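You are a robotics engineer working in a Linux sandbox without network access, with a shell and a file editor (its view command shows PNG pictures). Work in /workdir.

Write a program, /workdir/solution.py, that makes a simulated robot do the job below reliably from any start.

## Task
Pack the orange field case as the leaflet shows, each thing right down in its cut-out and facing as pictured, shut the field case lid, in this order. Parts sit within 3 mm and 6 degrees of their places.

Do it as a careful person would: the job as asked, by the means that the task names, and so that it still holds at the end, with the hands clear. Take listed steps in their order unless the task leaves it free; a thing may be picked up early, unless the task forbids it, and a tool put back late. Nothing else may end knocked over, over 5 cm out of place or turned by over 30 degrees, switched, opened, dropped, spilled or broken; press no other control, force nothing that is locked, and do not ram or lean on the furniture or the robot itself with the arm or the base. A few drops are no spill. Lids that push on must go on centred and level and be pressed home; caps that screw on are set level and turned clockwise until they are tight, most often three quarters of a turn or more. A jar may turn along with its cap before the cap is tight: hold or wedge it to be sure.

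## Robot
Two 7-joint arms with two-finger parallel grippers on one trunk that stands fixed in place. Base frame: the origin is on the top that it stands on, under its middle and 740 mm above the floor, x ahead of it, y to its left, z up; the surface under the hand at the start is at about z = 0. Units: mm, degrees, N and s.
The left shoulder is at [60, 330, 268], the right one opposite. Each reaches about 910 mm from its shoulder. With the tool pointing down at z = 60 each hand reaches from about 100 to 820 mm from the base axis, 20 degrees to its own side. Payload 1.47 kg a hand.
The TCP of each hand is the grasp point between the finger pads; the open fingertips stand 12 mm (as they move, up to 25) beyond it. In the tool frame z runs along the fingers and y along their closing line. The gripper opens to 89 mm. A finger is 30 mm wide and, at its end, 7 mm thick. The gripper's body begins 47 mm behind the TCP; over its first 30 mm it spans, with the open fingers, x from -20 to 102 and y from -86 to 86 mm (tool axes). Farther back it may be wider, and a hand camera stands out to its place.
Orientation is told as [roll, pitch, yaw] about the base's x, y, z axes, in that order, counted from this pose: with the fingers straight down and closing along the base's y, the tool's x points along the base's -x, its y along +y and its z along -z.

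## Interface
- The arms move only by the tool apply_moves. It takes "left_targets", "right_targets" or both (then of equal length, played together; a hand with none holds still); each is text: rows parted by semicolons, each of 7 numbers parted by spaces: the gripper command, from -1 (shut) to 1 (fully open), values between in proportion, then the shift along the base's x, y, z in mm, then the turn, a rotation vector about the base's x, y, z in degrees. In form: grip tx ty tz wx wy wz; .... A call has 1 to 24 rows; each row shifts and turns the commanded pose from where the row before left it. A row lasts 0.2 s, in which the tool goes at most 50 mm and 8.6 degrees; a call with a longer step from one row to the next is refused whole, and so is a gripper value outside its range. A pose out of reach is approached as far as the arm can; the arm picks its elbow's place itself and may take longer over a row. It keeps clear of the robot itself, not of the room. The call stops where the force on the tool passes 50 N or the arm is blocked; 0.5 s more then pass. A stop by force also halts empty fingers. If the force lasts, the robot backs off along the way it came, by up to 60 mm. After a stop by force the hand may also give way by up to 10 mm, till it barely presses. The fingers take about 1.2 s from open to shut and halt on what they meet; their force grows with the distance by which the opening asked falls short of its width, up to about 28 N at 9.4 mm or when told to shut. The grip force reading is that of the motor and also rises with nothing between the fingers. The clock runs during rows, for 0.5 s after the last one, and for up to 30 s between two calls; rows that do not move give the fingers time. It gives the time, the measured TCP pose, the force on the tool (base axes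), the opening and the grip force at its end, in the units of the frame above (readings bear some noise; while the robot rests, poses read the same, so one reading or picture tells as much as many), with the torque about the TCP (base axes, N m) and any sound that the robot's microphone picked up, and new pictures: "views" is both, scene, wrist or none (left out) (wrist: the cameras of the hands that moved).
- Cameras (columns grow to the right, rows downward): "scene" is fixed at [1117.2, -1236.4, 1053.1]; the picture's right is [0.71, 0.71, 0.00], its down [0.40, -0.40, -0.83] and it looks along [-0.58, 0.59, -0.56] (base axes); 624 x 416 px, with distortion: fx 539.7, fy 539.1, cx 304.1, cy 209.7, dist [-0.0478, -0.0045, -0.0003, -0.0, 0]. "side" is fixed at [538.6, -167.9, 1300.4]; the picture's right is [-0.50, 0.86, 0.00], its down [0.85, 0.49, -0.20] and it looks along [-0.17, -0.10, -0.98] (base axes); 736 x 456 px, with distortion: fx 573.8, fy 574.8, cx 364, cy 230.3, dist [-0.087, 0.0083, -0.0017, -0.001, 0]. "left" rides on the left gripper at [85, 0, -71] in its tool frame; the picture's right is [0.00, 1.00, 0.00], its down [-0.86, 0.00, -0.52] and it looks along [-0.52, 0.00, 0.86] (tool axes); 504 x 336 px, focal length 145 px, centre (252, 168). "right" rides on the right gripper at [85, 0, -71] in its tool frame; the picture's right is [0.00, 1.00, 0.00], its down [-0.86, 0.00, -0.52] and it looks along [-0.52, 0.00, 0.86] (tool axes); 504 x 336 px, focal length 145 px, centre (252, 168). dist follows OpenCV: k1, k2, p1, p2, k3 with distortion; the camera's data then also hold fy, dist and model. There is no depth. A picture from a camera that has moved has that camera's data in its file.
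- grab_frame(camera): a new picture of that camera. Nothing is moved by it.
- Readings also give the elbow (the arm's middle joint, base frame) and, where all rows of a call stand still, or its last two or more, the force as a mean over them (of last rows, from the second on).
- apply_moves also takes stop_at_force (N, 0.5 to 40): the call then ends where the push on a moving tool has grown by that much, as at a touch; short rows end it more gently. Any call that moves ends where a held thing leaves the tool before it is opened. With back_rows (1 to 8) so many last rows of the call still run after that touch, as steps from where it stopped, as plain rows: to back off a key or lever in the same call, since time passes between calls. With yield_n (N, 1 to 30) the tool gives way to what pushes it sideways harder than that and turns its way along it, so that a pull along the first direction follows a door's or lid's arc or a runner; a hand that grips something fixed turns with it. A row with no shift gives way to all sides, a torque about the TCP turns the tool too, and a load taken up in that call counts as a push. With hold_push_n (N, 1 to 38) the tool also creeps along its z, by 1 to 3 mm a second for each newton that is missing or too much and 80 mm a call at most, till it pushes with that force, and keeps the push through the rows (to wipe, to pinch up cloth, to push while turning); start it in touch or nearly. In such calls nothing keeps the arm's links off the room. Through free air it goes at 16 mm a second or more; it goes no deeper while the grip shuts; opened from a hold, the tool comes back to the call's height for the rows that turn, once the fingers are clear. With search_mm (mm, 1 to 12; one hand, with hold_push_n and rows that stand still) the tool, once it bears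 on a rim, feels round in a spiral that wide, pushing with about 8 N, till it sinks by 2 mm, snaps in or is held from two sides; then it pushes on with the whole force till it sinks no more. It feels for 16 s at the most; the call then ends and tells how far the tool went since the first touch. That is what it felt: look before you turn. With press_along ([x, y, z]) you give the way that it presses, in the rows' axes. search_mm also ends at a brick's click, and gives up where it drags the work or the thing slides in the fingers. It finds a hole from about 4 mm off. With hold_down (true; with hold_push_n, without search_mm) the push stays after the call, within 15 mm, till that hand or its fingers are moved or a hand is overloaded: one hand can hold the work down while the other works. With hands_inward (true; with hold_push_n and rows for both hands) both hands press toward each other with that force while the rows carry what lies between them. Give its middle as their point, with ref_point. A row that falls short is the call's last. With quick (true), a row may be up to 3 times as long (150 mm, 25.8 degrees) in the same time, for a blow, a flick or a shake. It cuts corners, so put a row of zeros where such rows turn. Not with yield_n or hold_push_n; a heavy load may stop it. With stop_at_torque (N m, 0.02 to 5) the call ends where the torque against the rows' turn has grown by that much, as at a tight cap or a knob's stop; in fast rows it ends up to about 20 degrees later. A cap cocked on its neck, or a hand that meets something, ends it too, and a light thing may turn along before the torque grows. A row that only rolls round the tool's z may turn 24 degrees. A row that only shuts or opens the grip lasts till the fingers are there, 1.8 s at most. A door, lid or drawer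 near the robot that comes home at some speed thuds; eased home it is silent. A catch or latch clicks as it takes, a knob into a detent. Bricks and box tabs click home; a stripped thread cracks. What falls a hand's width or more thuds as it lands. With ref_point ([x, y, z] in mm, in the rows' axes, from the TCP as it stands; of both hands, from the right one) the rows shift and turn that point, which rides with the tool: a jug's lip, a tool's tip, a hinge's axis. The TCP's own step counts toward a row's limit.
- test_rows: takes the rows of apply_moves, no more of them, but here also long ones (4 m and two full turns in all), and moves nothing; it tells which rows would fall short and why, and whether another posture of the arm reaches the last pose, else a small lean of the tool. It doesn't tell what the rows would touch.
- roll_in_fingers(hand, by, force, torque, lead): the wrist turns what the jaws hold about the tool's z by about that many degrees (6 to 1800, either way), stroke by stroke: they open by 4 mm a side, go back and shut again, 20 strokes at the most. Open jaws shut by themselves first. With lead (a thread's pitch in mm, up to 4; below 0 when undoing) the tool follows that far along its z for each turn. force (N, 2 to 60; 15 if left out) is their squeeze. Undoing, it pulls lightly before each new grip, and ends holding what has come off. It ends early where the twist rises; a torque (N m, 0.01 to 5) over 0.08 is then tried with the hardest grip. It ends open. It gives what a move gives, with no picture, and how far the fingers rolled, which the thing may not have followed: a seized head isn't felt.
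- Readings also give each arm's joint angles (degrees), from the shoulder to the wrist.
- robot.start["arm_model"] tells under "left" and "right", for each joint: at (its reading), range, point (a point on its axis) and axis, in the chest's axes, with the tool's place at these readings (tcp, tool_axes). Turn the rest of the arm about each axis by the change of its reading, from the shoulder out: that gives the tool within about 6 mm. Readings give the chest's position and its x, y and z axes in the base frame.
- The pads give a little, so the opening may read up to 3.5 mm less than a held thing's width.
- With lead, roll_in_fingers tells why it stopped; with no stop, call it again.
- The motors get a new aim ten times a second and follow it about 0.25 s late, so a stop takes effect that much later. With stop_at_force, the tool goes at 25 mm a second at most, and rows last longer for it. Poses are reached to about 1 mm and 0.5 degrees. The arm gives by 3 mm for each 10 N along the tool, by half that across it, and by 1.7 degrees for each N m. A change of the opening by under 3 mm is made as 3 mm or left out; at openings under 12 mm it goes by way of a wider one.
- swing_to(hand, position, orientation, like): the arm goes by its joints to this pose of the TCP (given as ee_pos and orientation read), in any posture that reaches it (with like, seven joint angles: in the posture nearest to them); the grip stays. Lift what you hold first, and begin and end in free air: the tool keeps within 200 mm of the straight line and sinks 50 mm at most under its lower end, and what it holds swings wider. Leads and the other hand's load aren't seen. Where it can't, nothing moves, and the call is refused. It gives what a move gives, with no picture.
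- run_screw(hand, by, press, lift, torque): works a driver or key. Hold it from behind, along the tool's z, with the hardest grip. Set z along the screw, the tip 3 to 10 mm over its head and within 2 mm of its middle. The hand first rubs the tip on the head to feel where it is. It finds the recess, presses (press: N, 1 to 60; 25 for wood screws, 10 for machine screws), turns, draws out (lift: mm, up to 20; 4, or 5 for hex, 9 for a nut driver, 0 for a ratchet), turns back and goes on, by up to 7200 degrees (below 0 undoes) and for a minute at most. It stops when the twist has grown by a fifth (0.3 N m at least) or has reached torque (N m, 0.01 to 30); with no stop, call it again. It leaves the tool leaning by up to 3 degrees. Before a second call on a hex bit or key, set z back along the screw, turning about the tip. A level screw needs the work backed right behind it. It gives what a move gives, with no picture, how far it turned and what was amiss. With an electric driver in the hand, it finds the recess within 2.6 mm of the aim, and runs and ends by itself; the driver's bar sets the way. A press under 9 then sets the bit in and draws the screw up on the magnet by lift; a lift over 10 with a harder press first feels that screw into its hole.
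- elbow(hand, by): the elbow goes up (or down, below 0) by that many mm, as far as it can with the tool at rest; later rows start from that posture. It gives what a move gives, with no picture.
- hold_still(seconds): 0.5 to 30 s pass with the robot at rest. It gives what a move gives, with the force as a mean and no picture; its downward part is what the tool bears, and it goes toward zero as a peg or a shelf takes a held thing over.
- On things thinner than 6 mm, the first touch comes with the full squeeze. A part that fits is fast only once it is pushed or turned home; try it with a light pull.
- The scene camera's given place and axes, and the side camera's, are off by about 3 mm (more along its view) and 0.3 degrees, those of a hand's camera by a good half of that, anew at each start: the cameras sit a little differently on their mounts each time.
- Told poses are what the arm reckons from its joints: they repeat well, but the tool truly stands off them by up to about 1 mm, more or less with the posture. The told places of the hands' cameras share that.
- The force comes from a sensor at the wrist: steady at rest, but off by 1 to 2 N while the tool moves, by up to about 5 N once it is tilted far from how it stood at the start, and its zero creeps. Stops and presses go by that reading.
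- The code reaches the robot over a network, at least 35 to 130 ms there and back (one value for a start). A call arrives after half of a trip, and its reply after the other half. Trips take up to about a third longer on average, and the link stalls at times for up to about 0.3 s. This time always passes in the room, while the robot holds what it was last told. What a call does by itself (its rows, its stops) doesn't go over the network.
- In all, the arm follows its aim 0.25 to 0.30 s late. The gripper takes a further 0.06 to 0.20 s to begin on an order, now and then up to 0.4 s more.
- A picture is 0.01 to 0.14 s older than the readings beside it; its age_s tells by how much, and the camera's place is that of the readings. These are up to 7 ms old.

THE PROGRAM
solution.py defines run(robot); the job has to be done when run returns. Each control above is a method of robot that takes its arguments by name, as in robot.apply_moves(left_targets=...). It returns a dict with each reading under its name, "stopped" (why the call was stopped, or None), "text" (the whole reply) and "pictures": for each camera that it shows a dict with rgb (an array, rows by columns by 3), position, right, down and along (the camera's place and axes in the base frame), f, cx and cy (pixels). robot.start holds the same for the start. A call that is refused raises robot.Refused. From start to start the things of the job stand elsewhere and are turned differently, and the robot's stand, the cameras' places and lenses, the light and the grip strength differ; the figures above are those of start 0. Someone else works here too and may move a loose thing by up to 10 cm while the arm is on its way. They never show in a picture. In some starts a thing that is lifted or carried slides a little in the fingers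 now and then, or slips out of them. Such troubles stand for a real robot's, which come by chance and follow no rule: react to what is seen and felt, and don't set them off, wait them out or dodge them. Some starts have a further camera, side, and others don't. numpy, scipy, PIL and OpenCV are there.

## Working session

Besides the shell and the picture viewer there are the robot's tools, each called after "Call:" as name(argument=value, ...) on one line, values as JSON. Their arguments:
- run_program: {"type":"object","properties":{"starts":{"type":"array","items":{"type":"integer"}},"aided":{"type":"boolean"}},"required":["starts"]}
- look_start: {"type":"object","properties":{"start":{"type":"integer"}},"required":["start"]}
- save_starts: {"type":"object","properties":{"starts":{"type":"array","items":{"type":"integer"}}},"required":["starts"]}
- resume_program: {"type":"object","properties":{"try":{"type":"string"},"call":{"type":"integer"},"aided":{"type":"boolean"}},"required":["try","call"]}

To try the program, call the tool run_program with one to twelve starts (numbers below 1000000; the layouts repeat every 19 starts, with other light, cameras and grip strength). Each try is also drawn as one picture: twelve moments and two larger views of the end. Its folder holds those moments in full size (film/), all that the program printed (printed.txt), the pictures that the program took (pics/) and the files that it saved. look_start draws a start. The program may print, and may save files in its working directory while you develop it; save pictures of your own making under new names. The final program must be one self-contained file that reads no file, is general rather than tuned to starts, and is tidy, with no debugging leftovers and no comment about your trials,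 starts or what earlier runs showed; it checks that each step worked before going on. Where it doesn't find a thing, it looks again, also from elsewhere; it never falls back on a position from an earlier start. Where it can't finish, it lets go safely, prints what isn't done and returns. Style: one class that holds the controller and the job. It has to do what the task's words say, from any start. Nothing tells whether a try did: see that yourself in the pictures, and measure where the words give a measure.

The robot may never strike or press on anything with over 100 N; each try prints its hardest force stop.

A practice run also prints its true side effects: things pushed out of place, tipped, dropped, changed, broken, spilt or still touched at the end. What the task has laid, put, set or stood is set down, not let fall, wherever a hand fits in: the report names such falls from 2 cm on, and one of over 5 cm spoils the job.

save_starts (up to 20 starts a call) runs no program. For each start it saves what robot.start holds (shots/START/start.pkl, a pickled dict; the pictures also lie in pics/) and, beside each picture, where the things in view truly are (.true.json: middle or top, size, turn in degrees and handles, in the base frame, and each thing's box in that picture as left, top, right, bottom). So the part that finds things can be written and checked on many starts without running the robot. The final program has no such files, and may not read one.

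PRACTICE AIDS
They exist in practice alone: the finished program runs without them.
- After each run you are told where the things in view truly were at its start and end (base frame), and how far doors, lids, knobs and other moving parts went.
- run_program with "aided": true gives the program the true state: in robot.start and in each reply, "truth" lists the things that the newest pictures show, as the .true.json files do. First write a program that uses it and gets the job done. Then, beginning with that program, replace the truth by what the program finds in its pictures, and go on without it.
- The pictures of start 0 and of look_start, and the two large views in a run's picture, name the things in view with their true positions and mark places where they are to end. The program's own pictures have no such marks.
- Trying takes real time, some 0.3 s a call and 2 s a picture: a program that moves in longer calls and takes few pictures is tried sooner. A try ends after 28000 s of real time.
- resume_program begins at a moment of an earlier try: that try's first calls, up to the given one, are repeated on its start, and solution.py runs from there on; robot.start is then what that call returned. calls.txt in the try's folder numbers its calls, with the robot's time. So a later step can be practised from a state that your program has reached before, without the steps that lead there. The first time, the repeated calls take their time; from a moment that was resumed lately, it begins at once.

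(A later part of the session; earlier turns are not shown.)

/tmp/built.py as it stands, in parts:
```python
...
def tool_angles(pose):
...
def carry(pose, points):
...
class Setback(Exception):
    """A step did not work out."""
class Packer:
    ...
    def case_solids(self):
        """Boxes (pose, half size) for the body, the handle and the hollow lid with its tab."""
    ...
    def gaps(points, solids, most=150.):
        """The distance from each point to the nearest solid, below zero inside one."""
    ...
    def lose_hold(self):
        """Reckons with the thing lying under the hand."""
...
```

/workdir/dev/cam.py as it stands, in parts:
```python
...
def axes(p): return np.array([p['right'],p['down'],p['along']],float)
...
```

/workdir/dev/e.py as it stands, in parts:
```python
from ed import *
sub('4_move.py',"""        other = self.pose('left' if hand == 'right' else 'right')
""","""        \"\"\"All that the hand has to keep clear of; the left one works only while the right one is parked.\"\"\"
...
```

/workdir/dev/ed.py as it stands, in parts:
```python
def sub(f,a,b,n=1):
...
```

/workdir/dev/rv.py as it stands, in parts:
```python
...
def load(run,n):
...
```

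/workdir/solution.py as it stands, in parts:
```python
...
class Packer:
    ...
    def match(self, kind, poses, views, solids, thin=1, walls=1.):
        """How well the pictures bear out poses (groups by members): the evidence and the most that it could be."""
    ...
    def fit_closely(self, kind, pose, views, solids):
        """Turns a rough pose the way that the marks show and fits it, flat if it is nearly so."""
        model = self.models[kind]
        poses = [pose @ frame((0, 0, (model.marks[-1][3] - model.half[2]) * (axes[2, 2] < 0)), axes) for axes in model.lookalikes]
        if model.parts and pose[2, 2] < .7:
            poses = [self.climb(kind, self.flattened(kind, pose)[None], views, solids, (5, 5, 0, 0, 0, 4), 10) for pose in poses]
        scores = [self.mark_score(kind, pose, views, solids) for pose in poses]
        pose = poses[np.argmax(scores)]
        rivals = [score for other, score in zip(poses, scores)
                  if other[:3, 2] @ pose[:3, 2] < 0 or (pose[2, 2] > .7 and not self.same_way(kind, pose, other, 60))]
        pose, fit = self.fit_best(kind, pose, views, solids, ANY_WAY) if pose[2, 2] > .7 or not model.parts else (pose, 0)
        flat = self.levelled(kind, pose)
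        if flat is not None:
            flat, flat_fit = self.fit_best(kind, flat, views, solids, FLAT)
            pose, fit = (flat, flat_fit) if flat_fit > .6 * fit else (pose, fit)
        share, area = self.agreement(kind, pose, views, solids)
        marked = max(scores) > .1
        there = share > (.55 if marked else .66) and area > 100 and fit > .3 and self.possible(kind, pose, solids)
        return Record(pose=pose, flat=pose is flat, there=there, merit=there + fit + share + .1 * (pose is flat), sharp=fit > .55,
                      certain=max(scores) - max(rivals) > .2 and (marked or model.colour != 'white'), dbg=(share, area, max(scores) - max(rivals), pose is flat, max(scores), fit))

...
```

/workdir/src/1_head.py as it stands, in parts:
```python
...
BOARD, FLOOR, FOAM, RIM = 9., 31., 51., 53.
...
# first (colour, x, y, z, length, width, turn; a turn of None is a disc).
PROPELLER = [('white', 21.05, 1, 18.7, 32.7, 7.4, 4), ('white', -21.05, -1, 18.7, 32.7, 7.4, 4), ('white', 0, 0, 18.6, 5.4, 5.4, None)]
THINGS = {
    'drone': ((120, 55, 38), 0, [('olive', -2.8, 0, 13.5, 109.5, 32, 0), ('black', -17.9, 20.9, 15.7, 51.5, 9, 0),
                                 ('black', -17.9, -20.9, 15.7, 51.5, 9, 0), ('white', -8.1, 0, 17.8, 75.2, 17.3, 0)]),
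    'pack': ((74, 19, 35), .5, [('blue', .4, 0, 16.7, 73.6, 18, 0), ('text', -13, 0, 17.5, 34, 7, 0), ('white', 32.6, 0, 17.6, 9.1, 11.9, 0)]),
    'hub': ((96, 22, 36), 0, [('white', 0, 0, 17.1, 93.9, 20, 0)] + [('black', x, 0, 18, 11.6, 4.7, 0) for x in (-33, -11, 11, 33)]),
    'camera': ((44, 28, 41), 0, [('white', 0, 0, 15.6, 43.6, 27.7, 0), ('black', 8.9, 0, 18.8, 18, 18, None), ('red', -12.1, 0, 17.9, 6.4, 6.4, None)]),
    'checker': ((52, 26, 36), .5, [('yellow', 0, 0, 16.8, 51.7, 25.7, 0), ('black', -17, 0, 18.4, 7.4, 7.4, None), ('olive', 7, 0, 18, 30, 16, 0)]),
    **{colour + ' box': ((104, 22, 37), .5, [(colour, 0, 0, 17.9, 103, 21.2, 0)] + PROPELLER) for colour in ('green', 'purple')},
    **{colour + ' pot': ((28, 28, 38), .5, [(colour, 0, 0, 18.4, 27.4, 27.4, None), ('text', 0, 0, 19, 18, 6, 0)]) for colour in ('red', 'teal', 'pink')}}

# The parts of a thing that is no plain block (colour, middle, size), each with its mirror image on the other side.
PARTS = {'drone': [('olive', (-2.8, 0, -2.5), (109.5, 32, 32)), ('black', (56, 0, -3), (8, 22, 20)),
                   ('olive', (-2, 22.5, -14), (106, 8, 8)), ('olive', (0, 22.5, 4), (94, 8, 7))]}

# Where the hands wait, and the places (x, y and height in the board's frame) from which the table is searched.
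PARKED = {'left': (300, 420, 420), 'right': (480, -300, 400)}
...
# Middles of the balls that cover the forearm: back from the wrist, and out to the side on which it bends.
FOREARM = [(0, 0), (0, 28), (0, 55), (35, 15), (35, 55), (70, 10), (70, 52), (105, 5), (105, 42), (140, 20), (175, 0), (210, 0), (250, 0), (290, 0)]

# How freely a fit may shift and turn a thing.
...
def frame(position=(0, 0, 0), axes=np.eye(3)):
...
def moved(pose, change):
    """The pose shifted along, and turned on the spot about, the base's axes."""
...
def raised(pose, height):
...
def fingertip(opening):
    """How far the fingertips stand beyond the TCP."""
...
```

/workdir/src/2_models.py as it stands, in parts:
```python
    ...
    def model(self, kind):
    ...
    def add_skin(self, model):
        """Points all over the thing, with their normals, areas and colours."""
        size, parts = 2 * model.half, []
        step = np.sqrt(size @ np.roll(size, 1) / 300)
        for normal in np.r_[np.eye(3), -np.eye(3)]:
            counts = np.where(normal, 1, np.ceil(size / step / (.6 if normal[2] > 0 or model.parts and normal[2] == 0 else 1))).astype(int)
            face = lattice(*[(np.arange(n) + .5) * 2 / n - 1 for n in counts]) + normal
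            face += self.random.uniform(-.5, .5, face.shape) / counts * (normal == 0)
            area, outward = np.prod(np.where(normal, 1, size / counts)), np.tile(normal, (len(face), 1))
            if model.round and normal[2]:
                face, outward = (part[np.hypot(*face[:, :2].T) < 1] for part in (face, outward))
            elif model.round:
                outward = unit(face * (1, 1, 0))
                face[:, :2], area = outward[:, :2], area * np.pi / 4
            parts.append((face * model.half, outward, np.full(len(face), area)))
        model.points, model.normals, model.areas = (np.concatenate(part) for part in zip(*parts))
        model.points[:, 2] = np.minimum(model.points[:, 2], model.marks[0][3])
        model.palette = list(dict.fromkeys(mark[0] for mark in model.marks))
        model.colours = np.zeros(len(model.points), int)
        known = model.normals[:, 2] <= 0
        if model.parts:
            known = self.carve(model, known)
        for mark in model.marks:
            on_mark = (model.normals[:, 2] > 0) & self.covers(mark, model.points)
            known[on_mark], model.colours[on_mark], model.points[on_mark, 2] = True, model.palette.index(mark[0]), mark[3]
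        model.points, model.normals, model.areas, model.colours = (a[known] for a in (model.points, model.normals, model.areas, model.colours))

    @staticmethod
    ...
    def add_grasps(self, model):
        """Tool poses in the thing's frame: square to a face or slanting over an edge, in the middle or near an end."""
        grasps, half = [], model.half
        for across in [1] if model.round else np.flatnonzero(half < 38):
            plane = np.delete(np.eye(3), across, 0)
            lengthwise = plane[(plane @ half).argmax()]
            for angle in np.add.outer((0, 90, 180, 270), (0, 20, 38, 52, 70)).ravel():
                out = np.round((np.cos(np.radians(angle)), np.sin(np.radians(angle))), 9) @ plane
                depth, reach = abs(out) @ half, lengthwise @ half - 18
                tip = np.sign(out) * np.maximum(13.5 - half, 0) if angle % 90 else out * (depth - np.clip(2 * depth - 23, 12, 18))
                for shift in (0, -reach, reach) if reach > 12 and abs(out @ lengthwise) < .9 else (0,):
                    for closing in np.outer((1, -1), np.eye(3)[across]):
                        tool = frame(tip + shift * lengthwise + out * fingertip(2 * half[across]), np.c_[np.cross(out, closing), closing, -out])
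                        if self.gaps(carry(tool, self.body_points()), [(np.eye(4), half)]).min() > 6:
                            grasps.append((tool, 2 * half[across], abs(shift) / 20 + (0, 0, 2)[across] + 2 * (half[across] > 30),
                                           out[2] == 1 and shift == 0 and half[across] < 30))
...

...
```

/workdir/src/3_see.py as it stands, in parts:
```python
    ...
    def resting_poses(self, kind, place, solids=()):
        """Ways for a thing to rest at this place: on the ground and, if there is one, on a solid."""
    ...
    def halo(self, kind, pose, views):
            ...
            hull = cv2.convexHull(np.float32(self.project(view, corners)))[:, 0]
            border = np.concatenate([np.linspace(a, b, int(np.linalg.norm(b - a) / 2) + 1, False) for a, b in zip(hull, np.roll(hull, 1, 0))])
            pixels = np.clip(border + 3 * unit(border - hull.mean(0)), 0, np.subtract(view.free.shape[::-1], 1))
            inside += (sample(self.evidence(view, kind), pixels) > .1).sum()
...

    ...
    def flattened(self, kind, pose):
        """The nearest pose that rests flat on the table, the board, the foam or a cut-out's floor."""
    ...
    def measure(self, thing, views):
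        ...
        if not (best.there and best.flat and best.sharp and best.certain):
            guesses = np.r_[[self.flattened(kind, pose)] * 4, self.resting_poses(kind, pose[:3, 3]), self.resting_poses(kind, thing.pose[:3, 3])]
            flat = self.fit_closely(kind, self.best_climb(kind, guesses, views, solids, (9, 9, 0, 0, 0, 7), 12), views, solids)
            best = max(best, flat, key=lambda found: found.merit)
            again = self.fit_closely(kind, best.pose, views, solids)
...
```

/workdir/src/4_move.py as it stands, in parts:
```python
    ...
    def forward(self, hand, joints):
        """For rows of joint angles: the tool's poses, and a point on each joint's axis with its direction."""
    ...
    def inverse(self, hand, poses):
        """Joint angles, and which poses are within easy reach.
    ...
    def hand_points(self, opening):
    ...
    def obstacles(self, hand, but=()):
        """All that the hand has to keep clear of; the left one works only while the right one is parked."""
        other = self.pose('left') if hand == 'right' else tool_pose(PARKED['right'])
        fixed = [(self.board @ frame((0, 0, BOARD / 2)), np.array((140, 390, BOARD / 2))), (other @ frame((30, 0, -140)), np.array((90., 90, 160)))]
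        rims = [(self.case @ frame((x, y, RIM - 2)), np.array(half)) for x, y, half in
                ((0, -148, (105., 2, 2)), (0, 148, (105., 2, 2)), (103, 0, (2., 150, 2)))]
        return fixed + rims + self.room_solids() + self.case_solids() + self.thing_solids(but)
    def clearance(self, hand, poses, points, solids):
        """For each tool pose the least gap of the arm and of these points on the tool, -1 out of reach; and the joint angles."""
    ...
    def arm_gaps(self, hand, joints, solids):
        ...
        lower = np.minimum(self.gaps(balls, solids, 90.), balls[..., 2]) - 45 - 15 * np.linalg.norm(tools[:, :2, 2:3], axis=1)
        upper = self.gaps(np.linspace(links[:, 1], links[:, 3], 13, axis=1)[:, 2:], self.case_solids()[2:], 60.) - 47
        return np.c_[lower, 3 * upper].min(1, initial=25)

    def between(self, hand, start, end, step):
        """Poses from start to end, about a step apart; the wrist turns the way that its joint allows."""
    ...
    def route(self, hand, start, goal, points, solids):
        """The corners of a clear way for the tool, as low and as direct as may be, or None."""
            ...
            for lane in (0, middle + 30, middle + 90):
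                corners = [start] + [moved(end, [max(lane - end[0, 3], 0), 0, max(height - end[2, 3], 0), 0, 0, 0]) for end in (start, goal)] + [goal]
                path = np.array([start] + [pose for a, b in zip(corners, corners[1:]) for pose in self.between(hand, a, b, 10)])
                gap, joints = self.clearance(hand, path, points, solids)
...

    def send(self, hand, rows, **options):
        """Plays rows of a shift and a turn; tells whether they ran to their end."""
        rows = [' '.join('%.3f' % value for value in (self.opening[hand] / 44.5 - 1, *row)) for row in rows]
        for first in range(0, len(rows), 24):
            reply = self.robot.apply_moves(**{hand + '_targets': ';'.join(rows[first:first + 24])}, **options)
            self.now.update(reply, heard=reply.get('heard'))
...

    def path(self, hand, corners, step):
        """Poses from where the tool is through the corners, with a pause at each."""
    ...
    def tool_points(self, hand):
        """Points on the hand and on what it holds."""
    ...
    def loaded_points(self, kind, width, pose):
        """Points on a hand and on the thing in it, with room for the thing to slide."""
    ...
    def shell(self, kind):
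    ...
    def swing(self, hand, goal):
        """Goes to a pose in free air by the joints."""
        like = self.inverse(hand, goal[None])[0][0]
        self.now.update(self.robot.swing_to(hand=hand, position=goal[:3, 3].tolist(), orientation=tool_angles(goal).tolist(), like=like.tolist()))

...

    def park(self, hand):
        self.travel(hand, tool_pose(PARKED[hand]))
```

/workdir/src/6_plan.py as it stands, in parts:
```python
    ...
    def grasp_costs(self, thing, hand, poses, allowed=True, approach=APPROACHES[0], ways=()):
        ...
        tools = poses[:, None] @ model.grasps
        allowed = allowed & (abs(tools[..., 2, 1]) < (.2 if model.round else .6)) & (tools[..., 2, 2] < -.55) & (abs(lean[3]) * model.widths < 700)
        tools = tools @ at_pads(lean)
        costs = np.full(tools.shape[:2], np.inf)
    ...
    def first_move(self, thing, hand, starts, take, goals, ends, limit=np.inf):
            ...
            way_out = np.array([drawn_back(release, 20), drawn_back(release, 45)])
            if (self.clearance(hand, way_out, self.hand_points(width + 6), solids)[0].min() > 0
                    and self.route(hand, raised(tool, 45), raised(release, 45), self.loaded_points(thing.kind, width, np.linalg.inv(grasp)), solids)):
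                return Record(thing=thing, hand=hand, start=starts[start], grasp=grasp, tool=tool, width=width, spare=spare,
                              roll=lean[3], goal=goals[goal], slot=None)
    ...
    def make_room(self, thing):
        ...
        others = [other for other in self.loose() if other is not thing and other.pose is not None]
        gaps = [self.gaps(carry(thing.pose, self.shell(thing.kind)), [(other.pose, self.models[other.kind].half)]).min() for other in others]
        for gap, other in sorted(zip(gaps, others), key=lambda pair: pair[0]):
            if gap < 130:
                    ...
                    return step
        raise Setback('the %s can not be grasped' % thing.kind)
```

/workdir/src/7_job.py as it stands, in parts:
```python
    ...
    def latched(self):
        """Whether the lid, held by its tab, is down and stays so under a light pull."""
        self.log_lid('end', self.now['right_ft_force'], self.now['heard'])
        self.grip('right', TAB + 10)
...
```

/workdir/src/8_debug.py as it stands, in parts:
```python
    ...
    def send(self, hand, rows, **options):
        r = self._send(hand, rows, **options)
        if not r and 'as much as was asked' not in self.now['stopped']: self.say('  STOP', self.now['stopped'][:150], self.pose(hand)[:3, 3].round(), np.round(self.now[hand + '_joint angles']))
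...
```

```bash
cd /workdir/dev; cat > /tmp/x.py <<'E'
import pickle
for n in range(14,70):
    d=pickle.load(open('/workdir/runs/021_start59/v%03d.pkl'%n,'rb'))
    print(n,d['time'],d['tag'],[(k,v) for k,v in d['now'].items() if 'stop' in k])
E
python /tmp/x.py | awk 'NR<60' | cut -c1-170; sed -n 7,45p ../runs/021_start59/log.txt | cut -c1-250
```

```text
14 45.7 look_from [('stopped', None)]
15 75.3 look_at [('stopped', None)]
16 85.9 look_at [('stopped', None)]
17 91.5 still_there [('stopped', None)]
18 105.8 pick [('stopped', None)]
19 118.0 look_from [('stopped', None)]
20 120.3 look_at [('stopped', None)]
21 124.7 look_at [('stopped', None)]
22 135.4 look_at [('stopped', None)]
23 139.8 look_at [('stopped', None)]
24 148.1 look_at [('stopped', None)]
25 159.3 look_at [('stopped', None)]
26 171.0 still_there [('stopped', None)]
27 196.5 look_from [('stopped', None)]
28 198.6 look_at [('stopped', None)]
29 204.0 look_at [('stopped', None)]
30 214.7 still_there [('stopped', None)]
31 225.6 look_from [('stopped', None)]
32 228.0 look_at [('stopped', None)]
33 232.4 look_at [('stopped', None)]
34 239.6 look_at [('stopped', None)]
35 251.4 still_there [('stopped', None)]
36 262.2 look_from [('stopped', None)]
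37 264.4 look_at [('stopped', None)]
38 268.7 look_at [('stopped', None)]
39 276.5 look_at [('stopped', None)]
40 287.9 still_there [('stopped', None), ('stops so far', '1, the hardest at 50 N'), ('stopped (right hand)', 'the force on the tool passed its limit at 50 N (the reading
41 337.3 look_at [('stopped', None), ('stops so far', '1, the hardest at 50 N'), ('stopped (right hand)', 'the force on the tool passed its limit at 50 N (the readings ar
42 343.6 look_at [('stopped', None), ('stops so far', '1, the hardest at 50 N'), ('stopped (right hand)', 'the force on the tool passed its limit at 50 N (the readings ar
43 357.2 still_there [('stopped', None), ('stops so far', '1, the hardest at 50 N'), ('stopped (right hand)', 'the force on the tool passed its limit at 50 N (the reading
44 402.2 look_at [('stopped', None), ('stops so far', '1, the hardest at 50 N'), ('stopped (right hand)', 'the force on the tool passed its limit at 50 N (the readings ar
45 406.6 look_at [('stopped', None), ('stops so far', '1, the hardest at 50 N'), ('stopped (right hand)', 'the force on the tool passed its limit at 50 N (the readings ar
46 415.2 still_there [('stopped', None), ('stops so far', '1, the hardest at 50 N'), ('stopped (right hand)', 'the force on the tool passed its limit at 50 N (the reading
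47 429.4 pick [('stopped', None), ('stops so far', '1, the hardest at 50 N'), ('stopped (right hand)', 'the force on the tool passed its limit at 50 N (the readings are f
48 441.5 insert [('stopped', None), ('stops so far', '1, the hardest at 50 N'), ('stopped (right hand)', 'the force on the tool passed its limit at 50 N (the readings are
49 451.6 pack [('stopped', None), ('stops so far', '1, the hardest at 50 N'), ('stopped (right hand)', 'the force on the tool passed its limit at 50 N (the readings are f
50 455.8 look_at [('stopped', None), ('stops so far', '1, the hardest at 50 N'), ('stopped (right hand)', 'the force on the tool passed its limit at 50 N (the readings ar
51 461.0 look_at [('stopped', None), ('stops so far', '1, the hardest at 50 N'), ('stopped (right hand)', 'the force on the tool passed its limit at 50 N (the readings ar
52 466.7 still_there [('stopped', None), ('stops so far', '1, the hardest at 50 N'), ('stopped (right hand)', 'the force on the tool passed its limit at 50 N (the reading
53 480.2 pick [('stopped', None), ('stops so far', '1, the hardest at 50 N'), ('stopped (right hand)', 'the force on the tool passed its limit at 50 N (the readings are f
54 485.6 insert [('stopped', None), ('stops so far', '1, the hardest at 50 N'), ('stopped (right hand)', 'the force on the tool passed its limit at 50 N (the readings are
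55 495.0 pack [('stopped', None), ('stops so far', '1, the hardest at 50 N'), ('stopped (right hand)', 'the force on the tool passed its limit at 50 N (the readings are f
56 498.8 look_at [('stopped', None), ('stops so far', '1, the hardest at 50 N'), ('stopped (right hand)', 'the force on the tool passed its limit at 50 N (the readings ar
57 504.1 look_at [('stopped', None), ('stops so far', '1, the hardest at 50 N'), ('stopped (right hand)', 'the force on the tool passed its limit at 50 N (the readings ar
58 512.6 still_there [('stopped', None), ('stops so far', '1, the hardest at 50 N'), ('stopped (right hand)', 'the force on the tool passed its limit at 50 N (the reading
59 522.9 pick [('stopped', None), ('stops so far', '1, the hardest at 50 N'), ('stopped (right hand)', 'the force on the tool passed its limit at 50 N (the readings are f
60 531.9 look_from [('stopped', None), ('stops so far', '1, the hardest at 50 N'), ('stopped (right hand)', 'the force on the tool passed its limit at 50 N (the readings 
61 534.1 look_at [('stopped', None), ('stops so far', '1, the hardest at 50 N'), ('stopped (right hand)', 'the force on the tool passed its limit at 50 N (the readings ar
62 539.6 look_at [('stopped', None), ('stops so far', '1, the hardest at 50 N'), ('stopped (right hand)', 'the force on the tool passed its limit at 50 N (the readings ar
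63 548.9 look_at [('stopped', None), ('stops so far', '1, the hardest at 50 N'), ('stopped (right hand)', 'the force on the tool passed its limit at 50 N (the readings ar
64 557.4 look_at [('stopped', None), ('stops so far', '1, the hardest at 50 N'), ('stopped (right hand)', 'the force on the tool passed its limit at 50 N (the readings ar
65 566.0 still_there [('stopped', None), ('stops so far', '1, the hardest at 50 N'), ('stopped (right hand)', 'the force on the tool passed its limit at 50 N (the reading
66 576.7 look_from [('stopped', None), ('stops so far', '1, the hardest at 50 N'), ('stopped (right hand)', 'the force on the tool passed its limit at 50 N (the readings 
67 578.3 look_at [('stopped', None), ('stops so far', '1, the hardest at 50 N'), ('stopped (right hand)', 'the force on the tool passed its limit at 50 N (the readings ar
68 580.5 look_at [('stopped', None), ('stops so far', '1, the hardest at 50 N'), ('stopped (right hand)', 'the force on the tool passed its limit at 50 N (the readings ar
69 589.8 still_there [('stopped', None), ('stops so far', '1, the hardest at 50 N'), ('stopped (right hand)', 'the force on the tool passed its limit at 50 N (the reading
 112   swing held [-11.0, 2.0, 11.0, -1.0, 6.0, 2.0, -4.0] [0.0, 0.0, 1.0]
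 113 DROP drone [44.0, -273.0, 116.0] [-31.0, -6.0, 92.0]
 113 SETBACK the fingers lost their hold v 18 [30.79, -274.9, 137.9] 88.4 [-0.2, -0.1, 0.2]
 118   case [-0.06, 0.62, 0.05] 1.0
 125   measure drone [False, False, True] [0.17, 47.08, 0.04, 1.0, 0.0, 0.6] v 21
 125   search drone [120.0, -260.0, 34.0] v 21
 140   measure drone [True, False, True] [0.86, 5778.09, 0.17, 1.0, 0.0, 0.6] v 23
 148   measure drone [True, False, True] [0.83, 5404.07, 0.17, 1.0, 0.0, 0.6] v 24
 159   inspected drone [119.0, -256.0, 28.0] [0.0, 0.0, -1.0] TRUE-EST [3.8, -3.8, 3.0] y90.0 T166 v 25
 159 STEP drone right w 55.0 12 from [119.0, -256.0, 28.0] [0.0, 0.0, -1.0] [-0.0, 38.0, 90.0] to ([-75.0, -470.0, 60.0], [1.0, 0.0, 0.0]) [0.0, -52.0, 45.0] [0.83, 5207.81, 0.22, 1.0, 0.0, 0.6] v 25
 171   there [0.27, 1.85, 0.0] 0.88 6028 TRUE-EST [3.8, -3.8, 3.0] y90.0 T166 v 26
 187 SETBACK the fingers did not close on the drone as they should v 26 [118.99, -199.9, 45.3] 67.3 [-0.5, 0.0, 0.5]
 196   case [0.19, -0.79, -0.07] 1.0
 204   inspected drone [125.0, -255.0, 28.0] [-0.0, -0.0, -1.0] TRUE-EST [0.3, -4.3, -0.0] y92.0 T180 v 29
 204 STEP drone right w 55.0 8 from [125.0, -255.0, 28.0] [-0.0, -0.0, -1.0] [-12.0, -38.0, 91.0] to ([-75.0, -470.0, 60.0], [-1.0, 0.0, 0.0]) [-6.0, 52.0, 45.0] [0.87, 5775.53, 0.22, 1.0, 0.0, 0.6] v 29
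 215   swing  [18.0, 5.0, -22.0, -1.0, 11.0, 8.0, -6.0] [3.0, 1.0, 5.0]
 215   there [-0.71, -5.79, 0.0] 0.86 1725 TRUE-EST [0.3, -4.3, -0.0] y92.0 T180 v 30
 215 SETBACK the drone is no longer where it was v 30 [112.19, -298.5, 82.7] 62.9 [-0.6, -0.4, -0.2]
 226   case [0.27, -0.14, 0.04] 1.0
 232   measure drone [True, False, True] [0.88, 5747.24, 0.14, 1.0, 0.0, 0.6] v 33
 240   inspected drone [125.0, -255.0, 28.0] [-0.0, -0.0, -1.0] TRUE-EST [0.3, -4.9, -0.0] y92.0 T180 v 34
 240 STEP drone right w 55.0 8 from [125.0, -255.0, 28.0] [-0.0, -0.0, -1.0] [-12.0, -38.0, 92.0] to ([-75.0, -470.0, 60.0], [-1.0, 0.0, 0.0]) [-6.0, 52.0, 45.0] [0.88, 5368.17, 0.29, 1.0, 0.0, 0.6] v 34
 251   there [0.05, -7.03, 0.0] 0.78 1255 TRUE-EST [0.3, -4.9, -0.0] y92.0 T180 v 35
 251 SETBACK the drone is no longer where it was v 35 [113.69, -339.7, 83.4] 62.9 [-0.8, -0.2, 0.1]
 262   case [-0.4, 0.09, -0.08] 1.0
 269   measure drone [True, False, True] [0.88, 5748.58, 0.12, 1.0, 0.0, 0.6] v 38
 276   inspected drone [125.0, -255.0, 28.0] [-0.0, -0.0, -1.0] TRUE-EST [0.3, -4.7, -0.0] y92.0 T180 v 39
 276 STEP drone right w 55.0 8 from [125.0, -255.0, 28.0] [-0.0, -0.0, -1.0] [-12.0, 38.0, 91.0] to ([-75.0, -470.0, 60.0], [1.0, 0.0, 0.0]) [-6.0, -52.0, -135.0] [0.89, 5362.89, 0.3, 1.0, 0.0, 0.6] v 39
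 288   there [-1.31, -0.35, 0.0] 0.91 5712 TRUE-EST [0.3, -4.7, -0.0] y92.0 T180 v 40
 311   swing held [-32.0, -2.0, 31.0, 0.0, -8.0, -0.0, 6.0] [1.0, 0.0, 3.0]
 344   inspected drone [-101.0, -486.0, 60.0] [-1.0, 0.0, 0.0] TRUE-EST [-0.4, -0.4, -0.0] y34.0 T90 v 42
 344 STEP drone right w 55.0 12 from [-101.0, -486.0, 60.0] [-1.0, 0.0, 0.0] [-0.0, -38.0, 34.0] to ([-75.0, -470.0, 19.0], [0.0, 0.0, 1.0]) [0.0, 52.0, -0.0] [0.78, 1091.7, 0.46, 1.0, 0.21, 0.6] v 42
 357   there [-3.98, -3.48, 0.0] 0.79 365 TRUE-EST [-0.4, -0.4, -0.0] y34.0 T90 v 43
 378   swing held [-20.0, -10.0, 23.0, 0.0, -16.0, -2.0, 11.0] [3.0, 2.0, 8.0]
 407   inspected drone [-76.0, -470.0, 19.0] [0.0, 0.0, 1.0] TRUE-EST [-0.2, 0.1, 0.0] y0.0 T0 v 45
 407 STEP drone right w 55.0 12 from [-76.0, -470.0, 19.0] [0.0, 0.0, 1.0] [0.0, -0.0, -180.0] to 0 [0.0, 0.0, -90.0] [0.76, 4501.28, 0.26, 1.0, 0.68, 0.73] v 45
 415   there [0.23, -0.22, 0.0] 0.57 4705 TRUE-EST [-0.2, 0.1, 0.0] y0.0 T0 v 46
 429   grip [1.05, -0.0, 0.0] at [0.37, 25.2, 0.2] 0.62 w 54.8 TRUE-EST [-0.3, -0.2, -0.0] y0.0 T0 v 47
 442   case [0.18, 0.23, 0.07] 1.0
```

```bash
cd /workdir/dev; awk '$2>275 && $2<295' ../runs/021_start59/calls.txt; cat > /tmp/x.py <<'E'
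import pickle
for n in (39,40):
    d=pickle.load(open('/workdir/runs/021_start59/v%03d.pkl'%n,'rb'))
    print({k:v for k,v in d['now'].items() if k not in('arm_model','truth')})
    print([ (t['name'],t.get('centre'),t.get('yaw'),t.get('tilt')) for t in d['truth'] if 'drone' in t['name'] or 'hub' in t['name']])
E
python /tmp/x.py
```

```text
159 276.5 s apply_moves
160 276.6 s grab_frame
161 282.2 s apply_moves
162 284.4 s apply_moves
163 286.6 s apply_moves
164 287.9 s swing_to
165 287.9 s grab_frame
166 291.0 s apply_moves
167 291.8 s apply_moves
168 292.6 s apply_moves
169 293.4 s apply_moves
170 294.2 s apply_moves
{'stopped': None, 'time': 276.5, 'left_ee_pos': [299.2, 419.9, 420.8], 'left_orientation': [-0.1, 0.0, -180.0], 'left_ft_force': [0.2, -0.1, 0.5], 'left_moment': [0.01, 0.02, 0.0], 'left_gripper_width': 88.7, 'left_finger_force': 0.1, 'left_joint angles': [20.3, -44.1, -21.2, 117.7, -15.1, 103.9, 1.0], 'left_elbow': [-91.8, 406.0, 511.8], 'right_ee_pos': [589.9, -504.6, 107.8], 'right_orientation': [0.1, -0.1, 179.9], 'right_ft_force': [-0.8, 0.0, 0.2], 'right_moment': [0.0, -0.11, 0.0], 'right_gripper_width': 88.7, 'right_finger_force': 0.0, 'right_joint angles': [-7.9, 24.8, -11.5, 105.1, 6.1, 50.8, -22.3], 'right_elbow': [227.0, -364.0, 511.6], 'chest position': [0.0, -0.1, 268.0], 'chest axes': [[1.0, 0.0, 0.0], [0.0, 1.0, 0.0], [0.0, 0.0, 1.0]], 'taken': '', "right joints allow a turn about the tool's z of": [230.0, -190.0], 'heard': None, 'left_mean force': [0.05, -0.12, 0.63], 'right_mean force': [-0.55, -0.16, 0.2], "left joints allow a turn about the tool's z of": [250.0, -290.0]}
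[('folded travel drone', [545.0, -510.0, 28.0], 92.0, 180), ('silver charging hub', [590.0, -506.0, 11.0], -88.0, 90)]
{'stopped': None, 'time': 287.9, 'left_ee_pos': [299.2, 419.8, 420.8], 'left_orientation': [-0.1, 0.1, -180.0], 'left_ft_force': [0.3, -0.3, 0.6], 'left_moment': [0.02, 0.03, 0.0], 'left_gripper_width': 88.7, 'left_finger_force': 0.0, 'left_joint angles': [20.3, -44.1, -21.2, 117.7, -15.1, 103.9, 1.0], 'left_elbow': [-92.0, 405.8, 512.1], 'right_ee_pos': [514.2, -414.2, 54.6], 'right_orientation': [-4.9, 36.5, 96.3], 'right_ft_force': [-0.9, -0.6, 1.5], 'right_moment': [0.06, -0.01, 0.07], 'right_gripper_width': 63.2, 'right_finger_force': 0.8, 'right_joint angles': [64.5, 32.3, -63.4, 138.4, -21.8, 21.5, 108.7], 'right_elbow': [178.1, -191.0, 503.0], 'chest position': [0.0, -0.1, 268.0], 'chest axes': [[1.0, 0.0, 0.0], [0.0, 1.0, 0.0], [0.0, 0.0, 1.0]], 'taken': '', "right joints allow a turn about the tool's z of": [130.0, -310.0], 'heard': None, 'left_mean force': [0.12, -0.12, 0.55], 'right_mean force': [-0.65, 0.09, 0.23], "left joints allow a turn about the tool's z of": [250.0, -290.0], 'stops so far': '1, the hardest at 50 N', 'stopped (right hand)': 'the force on the tool passed its limit at 50 N (the readings are from after the stop); the commanded pose is now the measured one'}
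[('folded travel drone', [545.0, -510.0, 28.0], 92.0, 180), ('silver charging hub', [590.0, -506.0, 11.0], -88.0, 90)]
```

```bash
cd /workdir/dev; cat > /tmp/x.py <<'E'
from ed import *
f='4_move.py'
sub(f,"""        upper = self.gaps(np.linspace(links[:, 1], links[:, 3], 13, axis=1)[:, 2:], self.case_solids()[2:], 60.) - 47
        return np.c_[lower, 3 * upper].min(1, initial=25)
""","""        lid = self.case_solids()[2:]
        upper = self.gaps(np.linspace(links[:, 1], links[:, 3], 13, axis=1)[:, 2:], lid, 70.) - 47
        shoulder = self.gaps(links[:, 1] + 60 * axes[:, 2] + 40 * axes[:, 1], lid, 70.) - 57
        return np.c_[lower, 3 * upper, 3 * shoulder].min(1, initial=25)
""")
sub(f,'''    def send(self, hand, rows, **options):
''','''    def take_in(self, reply):
        """Keeps the readings after a move and checks the hold; tells whether the move ran to its end."""
        self.now.update(reply)
        if self.held and self.now[self.held.hand + '_gripper_width'] < self.held.width - 8 or 'left the tool' in str(reply['stopped']):
            self.lose_hold()
        return not reply['stopped']

    def send(self, hand, rows, **options):
''')
between(f,"""        for first in range(0, len(rows), 24):
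""","""    def path(self""","""        return all(self.take_in(self.robot.apply_moves(**{hand + '_targets': ';'.join(rows[first:first + 24])}, **options))
                   for first in range(0, len(rows), 24))

""")
between(f,"""        self.now.update(self.robot.swing_to(""","""    def park(""",'''        if not self.take_in(self.robot.swing_to(hand=hand, position=goal[:3, 3].tolist(), orientation=tool_angles(goal).tolist(), like=like.tolist())):
            raise Setback('the arm was stopped in its swing')

    def straighten(self, hand):
        """Brings the elbow back if it has wandered from where the plans have it, and the hand has room to sway."""
        pose, joints = self.pose(hand), self.now[hand + '_joint angles']
        planned = self.inverse(hand, pose[None])[0][0]
        if abs(joints[2] - planned[2]) > 10:
            sway = self.forward(hand, np.linspace(joints, planned, 9))[0]
            points = carry(pose @ np.linalg.inv(sway[0]) @ sway, self.tool_points(hand))
            if np.minimum(self.gaps(points, self.obstacles(hand), 25.), points[..., 2]).min() > 3:
                self.swing(hand, pose)

''')
E
cat ed.py; PYTHONPATH=$PYTHONPATH:/workdir/dev python /tmp/x.py; sed -n '/def take_in/,/def path/p;/def swing/,$p' ../src/4_move.py
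```

```text
def sub(f,a,b,n=1):
    p='/workdir/src/'+f; s=open(p).read(); assert s.count(a)>=1,(f,a); assert n==0 or s.count(a)==n,(f,a,s.count(a)); open(p,'w').write(s.replace(a,b))
def between(f,a,b,new):
    p='/workdir/src/'+f; s=open(p).read(); i=s.index(a); j=s.index(b,i); open(p,'w').write(s[:i]+new+s[j:])
    def take_in(self, reply):
        """Keeps the readings after a move and checks the hold; tells whether the move ran to its end."""
        self.now.update(reply)
        if self.held and self.now[self.held.hand + '_gripper_width'] < self.held.width - 8 or 'left the tool' in str(reply['stopped']):
            self.lose_hold()
        return not reply['stopped']

    def send(self, hand, rows, **options):
        """Plays rows of a shift and a turn; tells whether they ran to their end."""
        rows = [' '.join('%.3f' % value for value in (self.opening[hand] / 44.5 - 1, *row)) for row in rows]
        return all(self.take_in(self.robot.apply_moves(**{hand + '_targets': ';'.join(rows[first:first + 24])}, **options))
                   for first in range(0, len(rows), 24))

    def path(self, hand, corners, step):
    def swing(self, hand, goal):
        """Goes to a pose in free air by the joints."""
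        like = self.inverse(hand, goal[None])[0][0]
        if not self.take_in(self.robot.swing_to(hand=hand, position=goal[:3, 3].tolist(), orientation=tool_angles(goal).tolist(), like=like.tolist())):
            raise Setback('the arm was stopped in its swing')

    def straighten(self, hand):
        """Brings the elbow back if it has wandered from where the plans have it, and the hand has room to sway."""
        pose, joints = self.pose(hand), self.now[hand + '_joint angles']
        planned = self.inverse(hand, pose[None])[0][0]
        if abs(joints[2] - planned[2]) > 10:
            sway = self.forward(hand, np.linspace(joints, planned, 9))[0]
            points = carry(pose @ np.linalg.inv(sway[0]) @ sway, self.tool_points(hand))
            if np.minimum(self.gaps(points, self.obstacles(hand), 25.), points[..., 2]).min() > 3:
                self.swing(hand, pose)

    def park(self, hand):
        self.travel(hand, tool_pose(PARKED[hand]))
```

```bash
cd /workdir/dev; export OMP_NUM_THREADS=1 OPENBLAS_NUM_THREADS=1; sed -i "s/self.now\['heard'\]/self.now.get('heard')/g" ../src/7_job.py ../src/8_debug.py; sed -i "s/        r = self._send(hand, rows, \*\*options)/        self.now.pop('heard', None); r = self._send(hand, rows, **options)/" ../src/8_debug.py; sh build.sh; ls /tmp/things*.pkl | wc -l; time python p2.py "[0,5,12,14]"; time python p6.py "[0,5,12,14]"
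```

```text
19
0 24s 5 19s 12 21s 14 24s 
  14 drone      T0 d [ 4. -1.  7.] tilt 6 yaw 3  0.71/3103 0.72/3332 0.00/9 0.71/3762 0.37/0
0 cx320 12s
5 cx320 24s
   green box: r37+12 0/38/179>0/-52/180@-24,-330; r22+12 0/-52/90>0/38/45@76,-330; r22+12 0/0/-135>0/0/-90
   red pot: r28+12 0/-20/180>0/-20/-90@-76,280; r28+12 0/-38/-90>0/52/135@74,330; r28+12 0/0/-75>0/0/-180
12 cx320 23s
   pack: r19+12 0/-20/134>0/-20/90@75,-230; r19+12 0/0/-90>0/0/-180
   pack: r74+12 0/-20/90>0/-20/135@-75,-280; r19+12 0/0/-135>0/0/-180
14 cx320 16s
   teal pot: r28+12 0/0/-95>0/0/-90@-25,280; r28+12 0/-38/-90>0/52/-45@-25,280; r28+12 0/0/-105>0/0/-90
real	0m49.998s
user	1m26.949s
sys	0m3.023s

real	0m41.333s
user	1m16.960s
sys	0m0.359s
```

```bash
cd /workdir; cat > dev/final.py <<'E'
import re,glob,ast,collections
s=''.join(open(f).read() for f in sorted(glob.glob('/workdir/src/[0-79]_*.py')))
s=s.replace(", dbg=(share, area, max(scores) - max(rivals), pose is flat, max(scores), fit)","")
s=''.join(l for l in s.splitlines(True) if not re.match(r'\s*self\.(log_|dbg)',l))
assert 'dbg' not in s and 'log_' not in s and 'truth' not in s
open('/workdir/solution.py','w').write(s)
t=ast.parse(s)
used=collections.Counter([n.id for n in ast.walk(t) if isinstance(n,ast.Name) and isinstance(n.ctx,ast.Load)]+[n.attr for n in ast.walk(t) if isinstance(n,ast.Attribute) and isinstance(n.ctx,ast.Load)])
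for n in ast.walk(t):
    if isinstance(n,ast.FunctionDef):
        if not used[n.name]: print('unused def',n.name)
        loads={m.id for m in ast.walk(n) if isinstance(m,ast.Name) and isinstance(m.ctx,ast.Load)}
        for m in ast.walk(n):
            if isinstance(m,ast.Name) and isinstance(m.ctx,ast.Store) and m.id not in loads and m.id!='_': print('unused local',n.name,m.id)
            if isinstance(m,ast.arg) and m.arg not in loads and m.arg!='self': print('unused arg',n.name,m.arg)
    if isinstance(n,ast.Attribute) and isinstance(n.ctx,ast.Store) and not used[n.attr]: print('unused attr',n.attr)
    if isinstance(n,ast.Call) and getattr(n.func,'id','')=='Record':
        for k in n.keywords:
            if not used[k.arg]: print('unused field',k.arg)
for n in t.body:
    if isinstance(n,ast.Assign):
        for m in ast.walk(n.targets[0]):
            if isinstance(m,ast.Name) and not used[m.id]: print('unused const',m.id)
print(len(s.splitlines()),'lines; longest',max(map(len,s.splitlines())), 'over 140:',sum(len(l)>140 for l in s.splitlines()))
E
python dev/final.py; tail -30 solution.py; awk 'length>140{print FILENAME": "FNR": "length}' src/[0-7]_*.py
```

```text
unused def __init__
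1459 lines; longest 154 over 140: 15
                    return
            except (Setback, self.robot.Refused) as setback:
                print('Trying again, as', setback)
            finally:
                self.grip('right', TAB + 24)
                self.follow('right', [drawn_back(self.pose(), 60)], 20)
            self.follow('right', [raised(self.pose(), 400 - self.pose()[2, 3]), tool_pose(PARKED['right'])])
            is_open = self.spot_case(self.look())[0] > .7
            if is_open:
                self.regain_view()
        raise Setback('the lid is not latched')

    def run(self):
        try:
            self.swing('left', tool_pose(PARKED['left']))
            views = self.find_case()
            self.board = self.case
            self.balance_white(views)
            self.survey(views)
            self.pack_all()
            self.shut_lid()
            print('The case is packed and its lid is latched.')
        except (Setback, self.robot.Refused) as setback:
            self.free_hands()
            missing = ', '.join(thing.kind for thing in self.things if thing.slot is None) or 'nothing'
            print('Stopped, as %s. The lid is not latched. Not packed: %s.' % (setback, missing))


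def run(robot):
    Packer(robot).run()
src/1_head.py: 40: 143
src/1_head.py: 42: 152
src/1_head.py: 43: 148
src/1_head.py: 45: 154
src/1_head.py: 70: 148
src/2_models.py: 45: 143
src/2_models.py: 90: 144
src/3_see.py: 282: 142
src/3_see.py: 397: 179
src/3_see.py: 409: 145
src/4_move.py: 60: 148
src/4_move.py: 103: 150
src/4_move.py: 186: 151
src/6_plan.py: 9: 147
src/6_plan.py: 95: 150
src/6_plan.py: 106: 141
```

```bash
cd /workdir/dev; cat > /tmp/x.py <<'E'
from ed import *
f='1_head.py'
between(f,"PROPELLER = [","# The parts of a thing","""PROPELLER = [('white', 21.05, 1, 18.7, 32.7, 7.4, 4), ('white', -21.05, -1, 18.7, 32.7, 7.4, 4), ('white', 0, 0, 18.6, 5.4, 5.4, None)]
THINGS = {
    'drone': ((120, 55, 38), 0, [('olive', -2.8, 0, 13.5, 109.5, 32, 0), ('black', -17.9, 20.9, 15.7, 51.5, 9, 0),
                                 ('black', -17.9, -20.9, 15.7, 51.5, 9, 0), ('white', -8.1, 0, 17.8, 75.2, 17.3, 0)]),
    'pack': ((74, 19, 35), .5, [('blue', .4, 0, 16.7, 73.6, 18, 0), ('text', -13, 0, 17.5, 34, 7, 0),
                                ('white', 32.6, 0, 17.6, 9.1, 11.9, 0)]),
    'hub': ((96, 22, 36), 0, [('white', 0, 0, 17.1, 93.9, 20, 0)] + [('black', x, 0, 18, 11.6, 4.7, 0) for x in (-33, -11, 11, 33)]),
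    'camera': ((44, 28, 41), 0, [('white', 0, 0, 15.6, 43.6, 27.7, 0), ('black', 8.9, 0, 18.8, 18, 18, None),
                                 ('red', -12.1, 0, 17.9, 6.4, 6.4, None)]),
    'checker': ((52, 26, 36), .5, [('yellow', 0, 0, 16.8, 51.7, 25.7, 0), ('black', -17, 0, 18.4, 7.4, 7.4, None),
                                   ('olive', 7, 0, 18, 30, 16, 0)]),
    **{colour + ' box': ((104, 22, 37), .5, [(colour, 0, 0, 17.9, 103, 21.2, 0)] + PROPELLER) for colour in ('green', 'purple')},
    **{colour + ' pot': ((28, 28, 38), .5, [(colour, 0, 0, 18.4, 27.4, 27.4, None), ('text', 0, 0, 19, 18, 6, 0)])
       for colour in ('red', 'teal', 'pink')}}

""")
sub(f,"(105, 5), (105, 42), (140, 20), (175, 0), (210, 0), (250, 0), (290, 0)]","(105, 5), (105, 42),\n           (140, 20), (175, 0), (210, 0), (250, 0), (290, 0)]")
f='2_models.py'
sub(f,"""        model.points, model.normals, model.areas, model.colours = (a[known] for a in (model.points, model.normals, model.areas, model.colours))
""","""        skin = model.points, model.normals, model.areas, model.colours
        model.points, model.normals, model.areas, model.colours = (part[known] for part in skin)
""")
sub(f,"""                        tool = frame(tip + shift * lengthwise + out * fingertip(2 * half[across]), np.c_[np.cross(out, closing), closing, -out])
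""","""                        axes = np.c_[np.cross(out, closing), closing, -out]
                        tool = frame(tip + shift * lengthwise + out * fingertip(2 * half[across]), axes)
""")
f='3_see.py'
sub(f,"""            border = np.concatenate([np.linspace(a, b, int(np.linalg.norm(b - a) / 2) + 1, False) for a, b in zip(hull, np.roll(hull, 1, 0))])
""","""            sides = zip(hull, np.roll(hull, 1, 0))
            border = np.concatenate([np.linspace(a, b, int(np.linalg.norm(b - a) / 2) + 1, False) for a, b in sides])
""")
sub(f,"""            guesses = np.r_[[self.flattened(kind, pose)] * 4, self.resting_poses(kind, pose[:3, 3]), self.resting_poses(kind, thing.pose[:3, 3])]
""","""            guesses = np.r_[[self.flattened(kind, pose)] * 4, self.resting_poses(kind, pose[:3, 3]),
                            self.resting_poses(kind, thing.pose[:3, 3])]
""")
f='4_move.py'
sub(f,"""        fixed = [(self.board @ frame((0, 0, BOARD / 2)), np.array((140, 390, BOARD / 2))), (other @ frame((30, 0, -140)), np.array((90., 90, 160)))]
""","""        fixed = [(self.board @ frame((0, 0, BOARD / 2)), np.array((140, 390, BOARD / 2))),
                 (other @ frame((30, 0, -140)), np.array((90., 90, 160)))]
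""")
sub(f,"""                corners = [start] + [moved(end, [max(lane - end[0, 3], 0), 0, max(height - end[2, 3], 0), 0, 0, 0]) for end in (start, goal)] + [goal]
""","""                detour = [moved(end, [max(lane - end[0, 3], 0), 0, max(height - end[2, 3], 0), 0, 0, 0]) for end in (start, goal)]
                corners = [start, *detour, goal]
""")
sub(f,"""        if not self.take_in(self.robot.swing_to(hand=hand, position=goal[:3, 3].tolist(), orientation=tool_angles(goal).tolist(), like=like.tolist())):
""","""        reply = self.robot.swing_to(hand=hand, position=goal[:3, 3].tolist(), orientation=tool_angles(goal).tolist(), like=like.tolist())
        if not self.take_in(reply):
""")
f='6_plan.py'
sub(f,"""        allowed = allowed & (abs(tools[..., 2, 1]) < (.2 if model.round else .6)) & (tools[..., 2, 2] < -.55) & (abs(lean[3]) * model.widths < 700)
""","""        from_above = (abs(tools[..., 2, 1]) < (.2 if model.round else .6)) & (tools[..., 2, 2] < -.55)
        allowed = allowed & from_above & (abs(lean[3]) * model.widths < 700)
""")
sub(f,"""            if (self.clearance(hand, way_out, self.hand_points(width + 6), solids)[0].min() > 0
                    and self.route(hand, raised(tool, 45), raised(release, 45), self.loaded_points(thing.kind, width, np.linalg.inv(grasp)), solids)):
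""","""            loaded = self.loaded_points(thing.kind, width, np.linalg.inv(grasp))
            if (self.clearance(hand, way_out, self.hand_points(width + 6), solids)[0].min() > 0
                    and self.route(hand, raised(tool, 45), raised(release, 45), loaded, solids)):
""")
sub(f,"""        gaps = [self.gaps(carry(thing.pose, self.shell(thing.kind)), [(other.pose, self.models[other.kind].half)]).min() for other in others]
""","""        shell = carry(thing.pose, self.shell(thing.kind))
        gaps = [self.gaps(shell, [(other.pose, self.models[other.kind].half)]).min() for other in others]
""")
sub('6_plan.py',"the %s can not be grasped","the %s cannot be grasped")
E
PYTHONPATH=$PYTHONPATH:/workdir/dev python /tmp/x.py; sh build.sh; export OMP_NUM_THREADS=1 OPENBLAS_NUM_THREADS=1; python p6.py "[5,12]"; cd ..; python dev/final.py; python -c "import solution"; grep -n '#' solution.py
```

```text
5 cx320 21s
   green box: r37+12 0/38/179>0/-52/180@-24,-330; r22+12 0/-52/90>0/38/45@76,-330; r22+12 0/0/-135>0/0/-90
   red pot: r28+12 0/-20/180>0/-20/-90@-76,280; r28+12 0/-38/-90>0/52/135@74,330; r28+12 0/0/-75>0/0/-180
12 cx320 15s
   pack: r19+12 0/-20/134>0/-20/90@75,-230; r19+12 0/0/-90>0/0/-180
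   pack: r74+12 0/-20/90>0/-20/135@-75,-280; r19+12 0/0/-135>0/0/-180
unused def __init__
1474 lines; longest 140 over 140: 0
14:# Heights above the table, and the case's dimensions.
18:# The leaflet, in its order: thing, its cut-out in the case's frame, the way it faces.
26:# Colours, in light and in shade: hue and its spread, least and most saturation, least and most brightness.
34:# Things: size, how well their colour holds on their walls, and the patches on their tops, the flat top itself
35:# first (colour, x, y, z, length, width, turn; a turn of None is a disc).
51:# The parts of a thing that is no plain block (colour, middle, size), each with its mirror image on the other side.
55:# Where the hands wait, and the places (x, y and height in the board's frame) from which the table is searched.
61:# Ways to come at a thing, the plainest first: the spare opening, and a change in the tool's frame that leans the hand
62:# away from what is near and keeps the finger on that side shallow and close to the thing.
67:# Offsets along and across the fingers' pads that are tried when a thing meets the rim of its cut-out.
70:# Holds on the lid's tab, while the lid leans back and from there on: the tool's lean, and where on the pads the tab lies.
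73:# Middles of the balls that cover the forearm: back from the wrist, and out to the side on which it bends.
77:# How freely a fit may shift and turn a thing.
202:    # ---- What the things and the case look like
340:    # ---- Pictures
438:    # ---- Finding the case
507:    # ---- Finding the things
770:    # ---- The arms and the room that they need
883:    # ---- Moving
974:    # ---- Looking
1089:    # ---- Planning
1206:    # ---- Handling
1343:    # ---- The job
```

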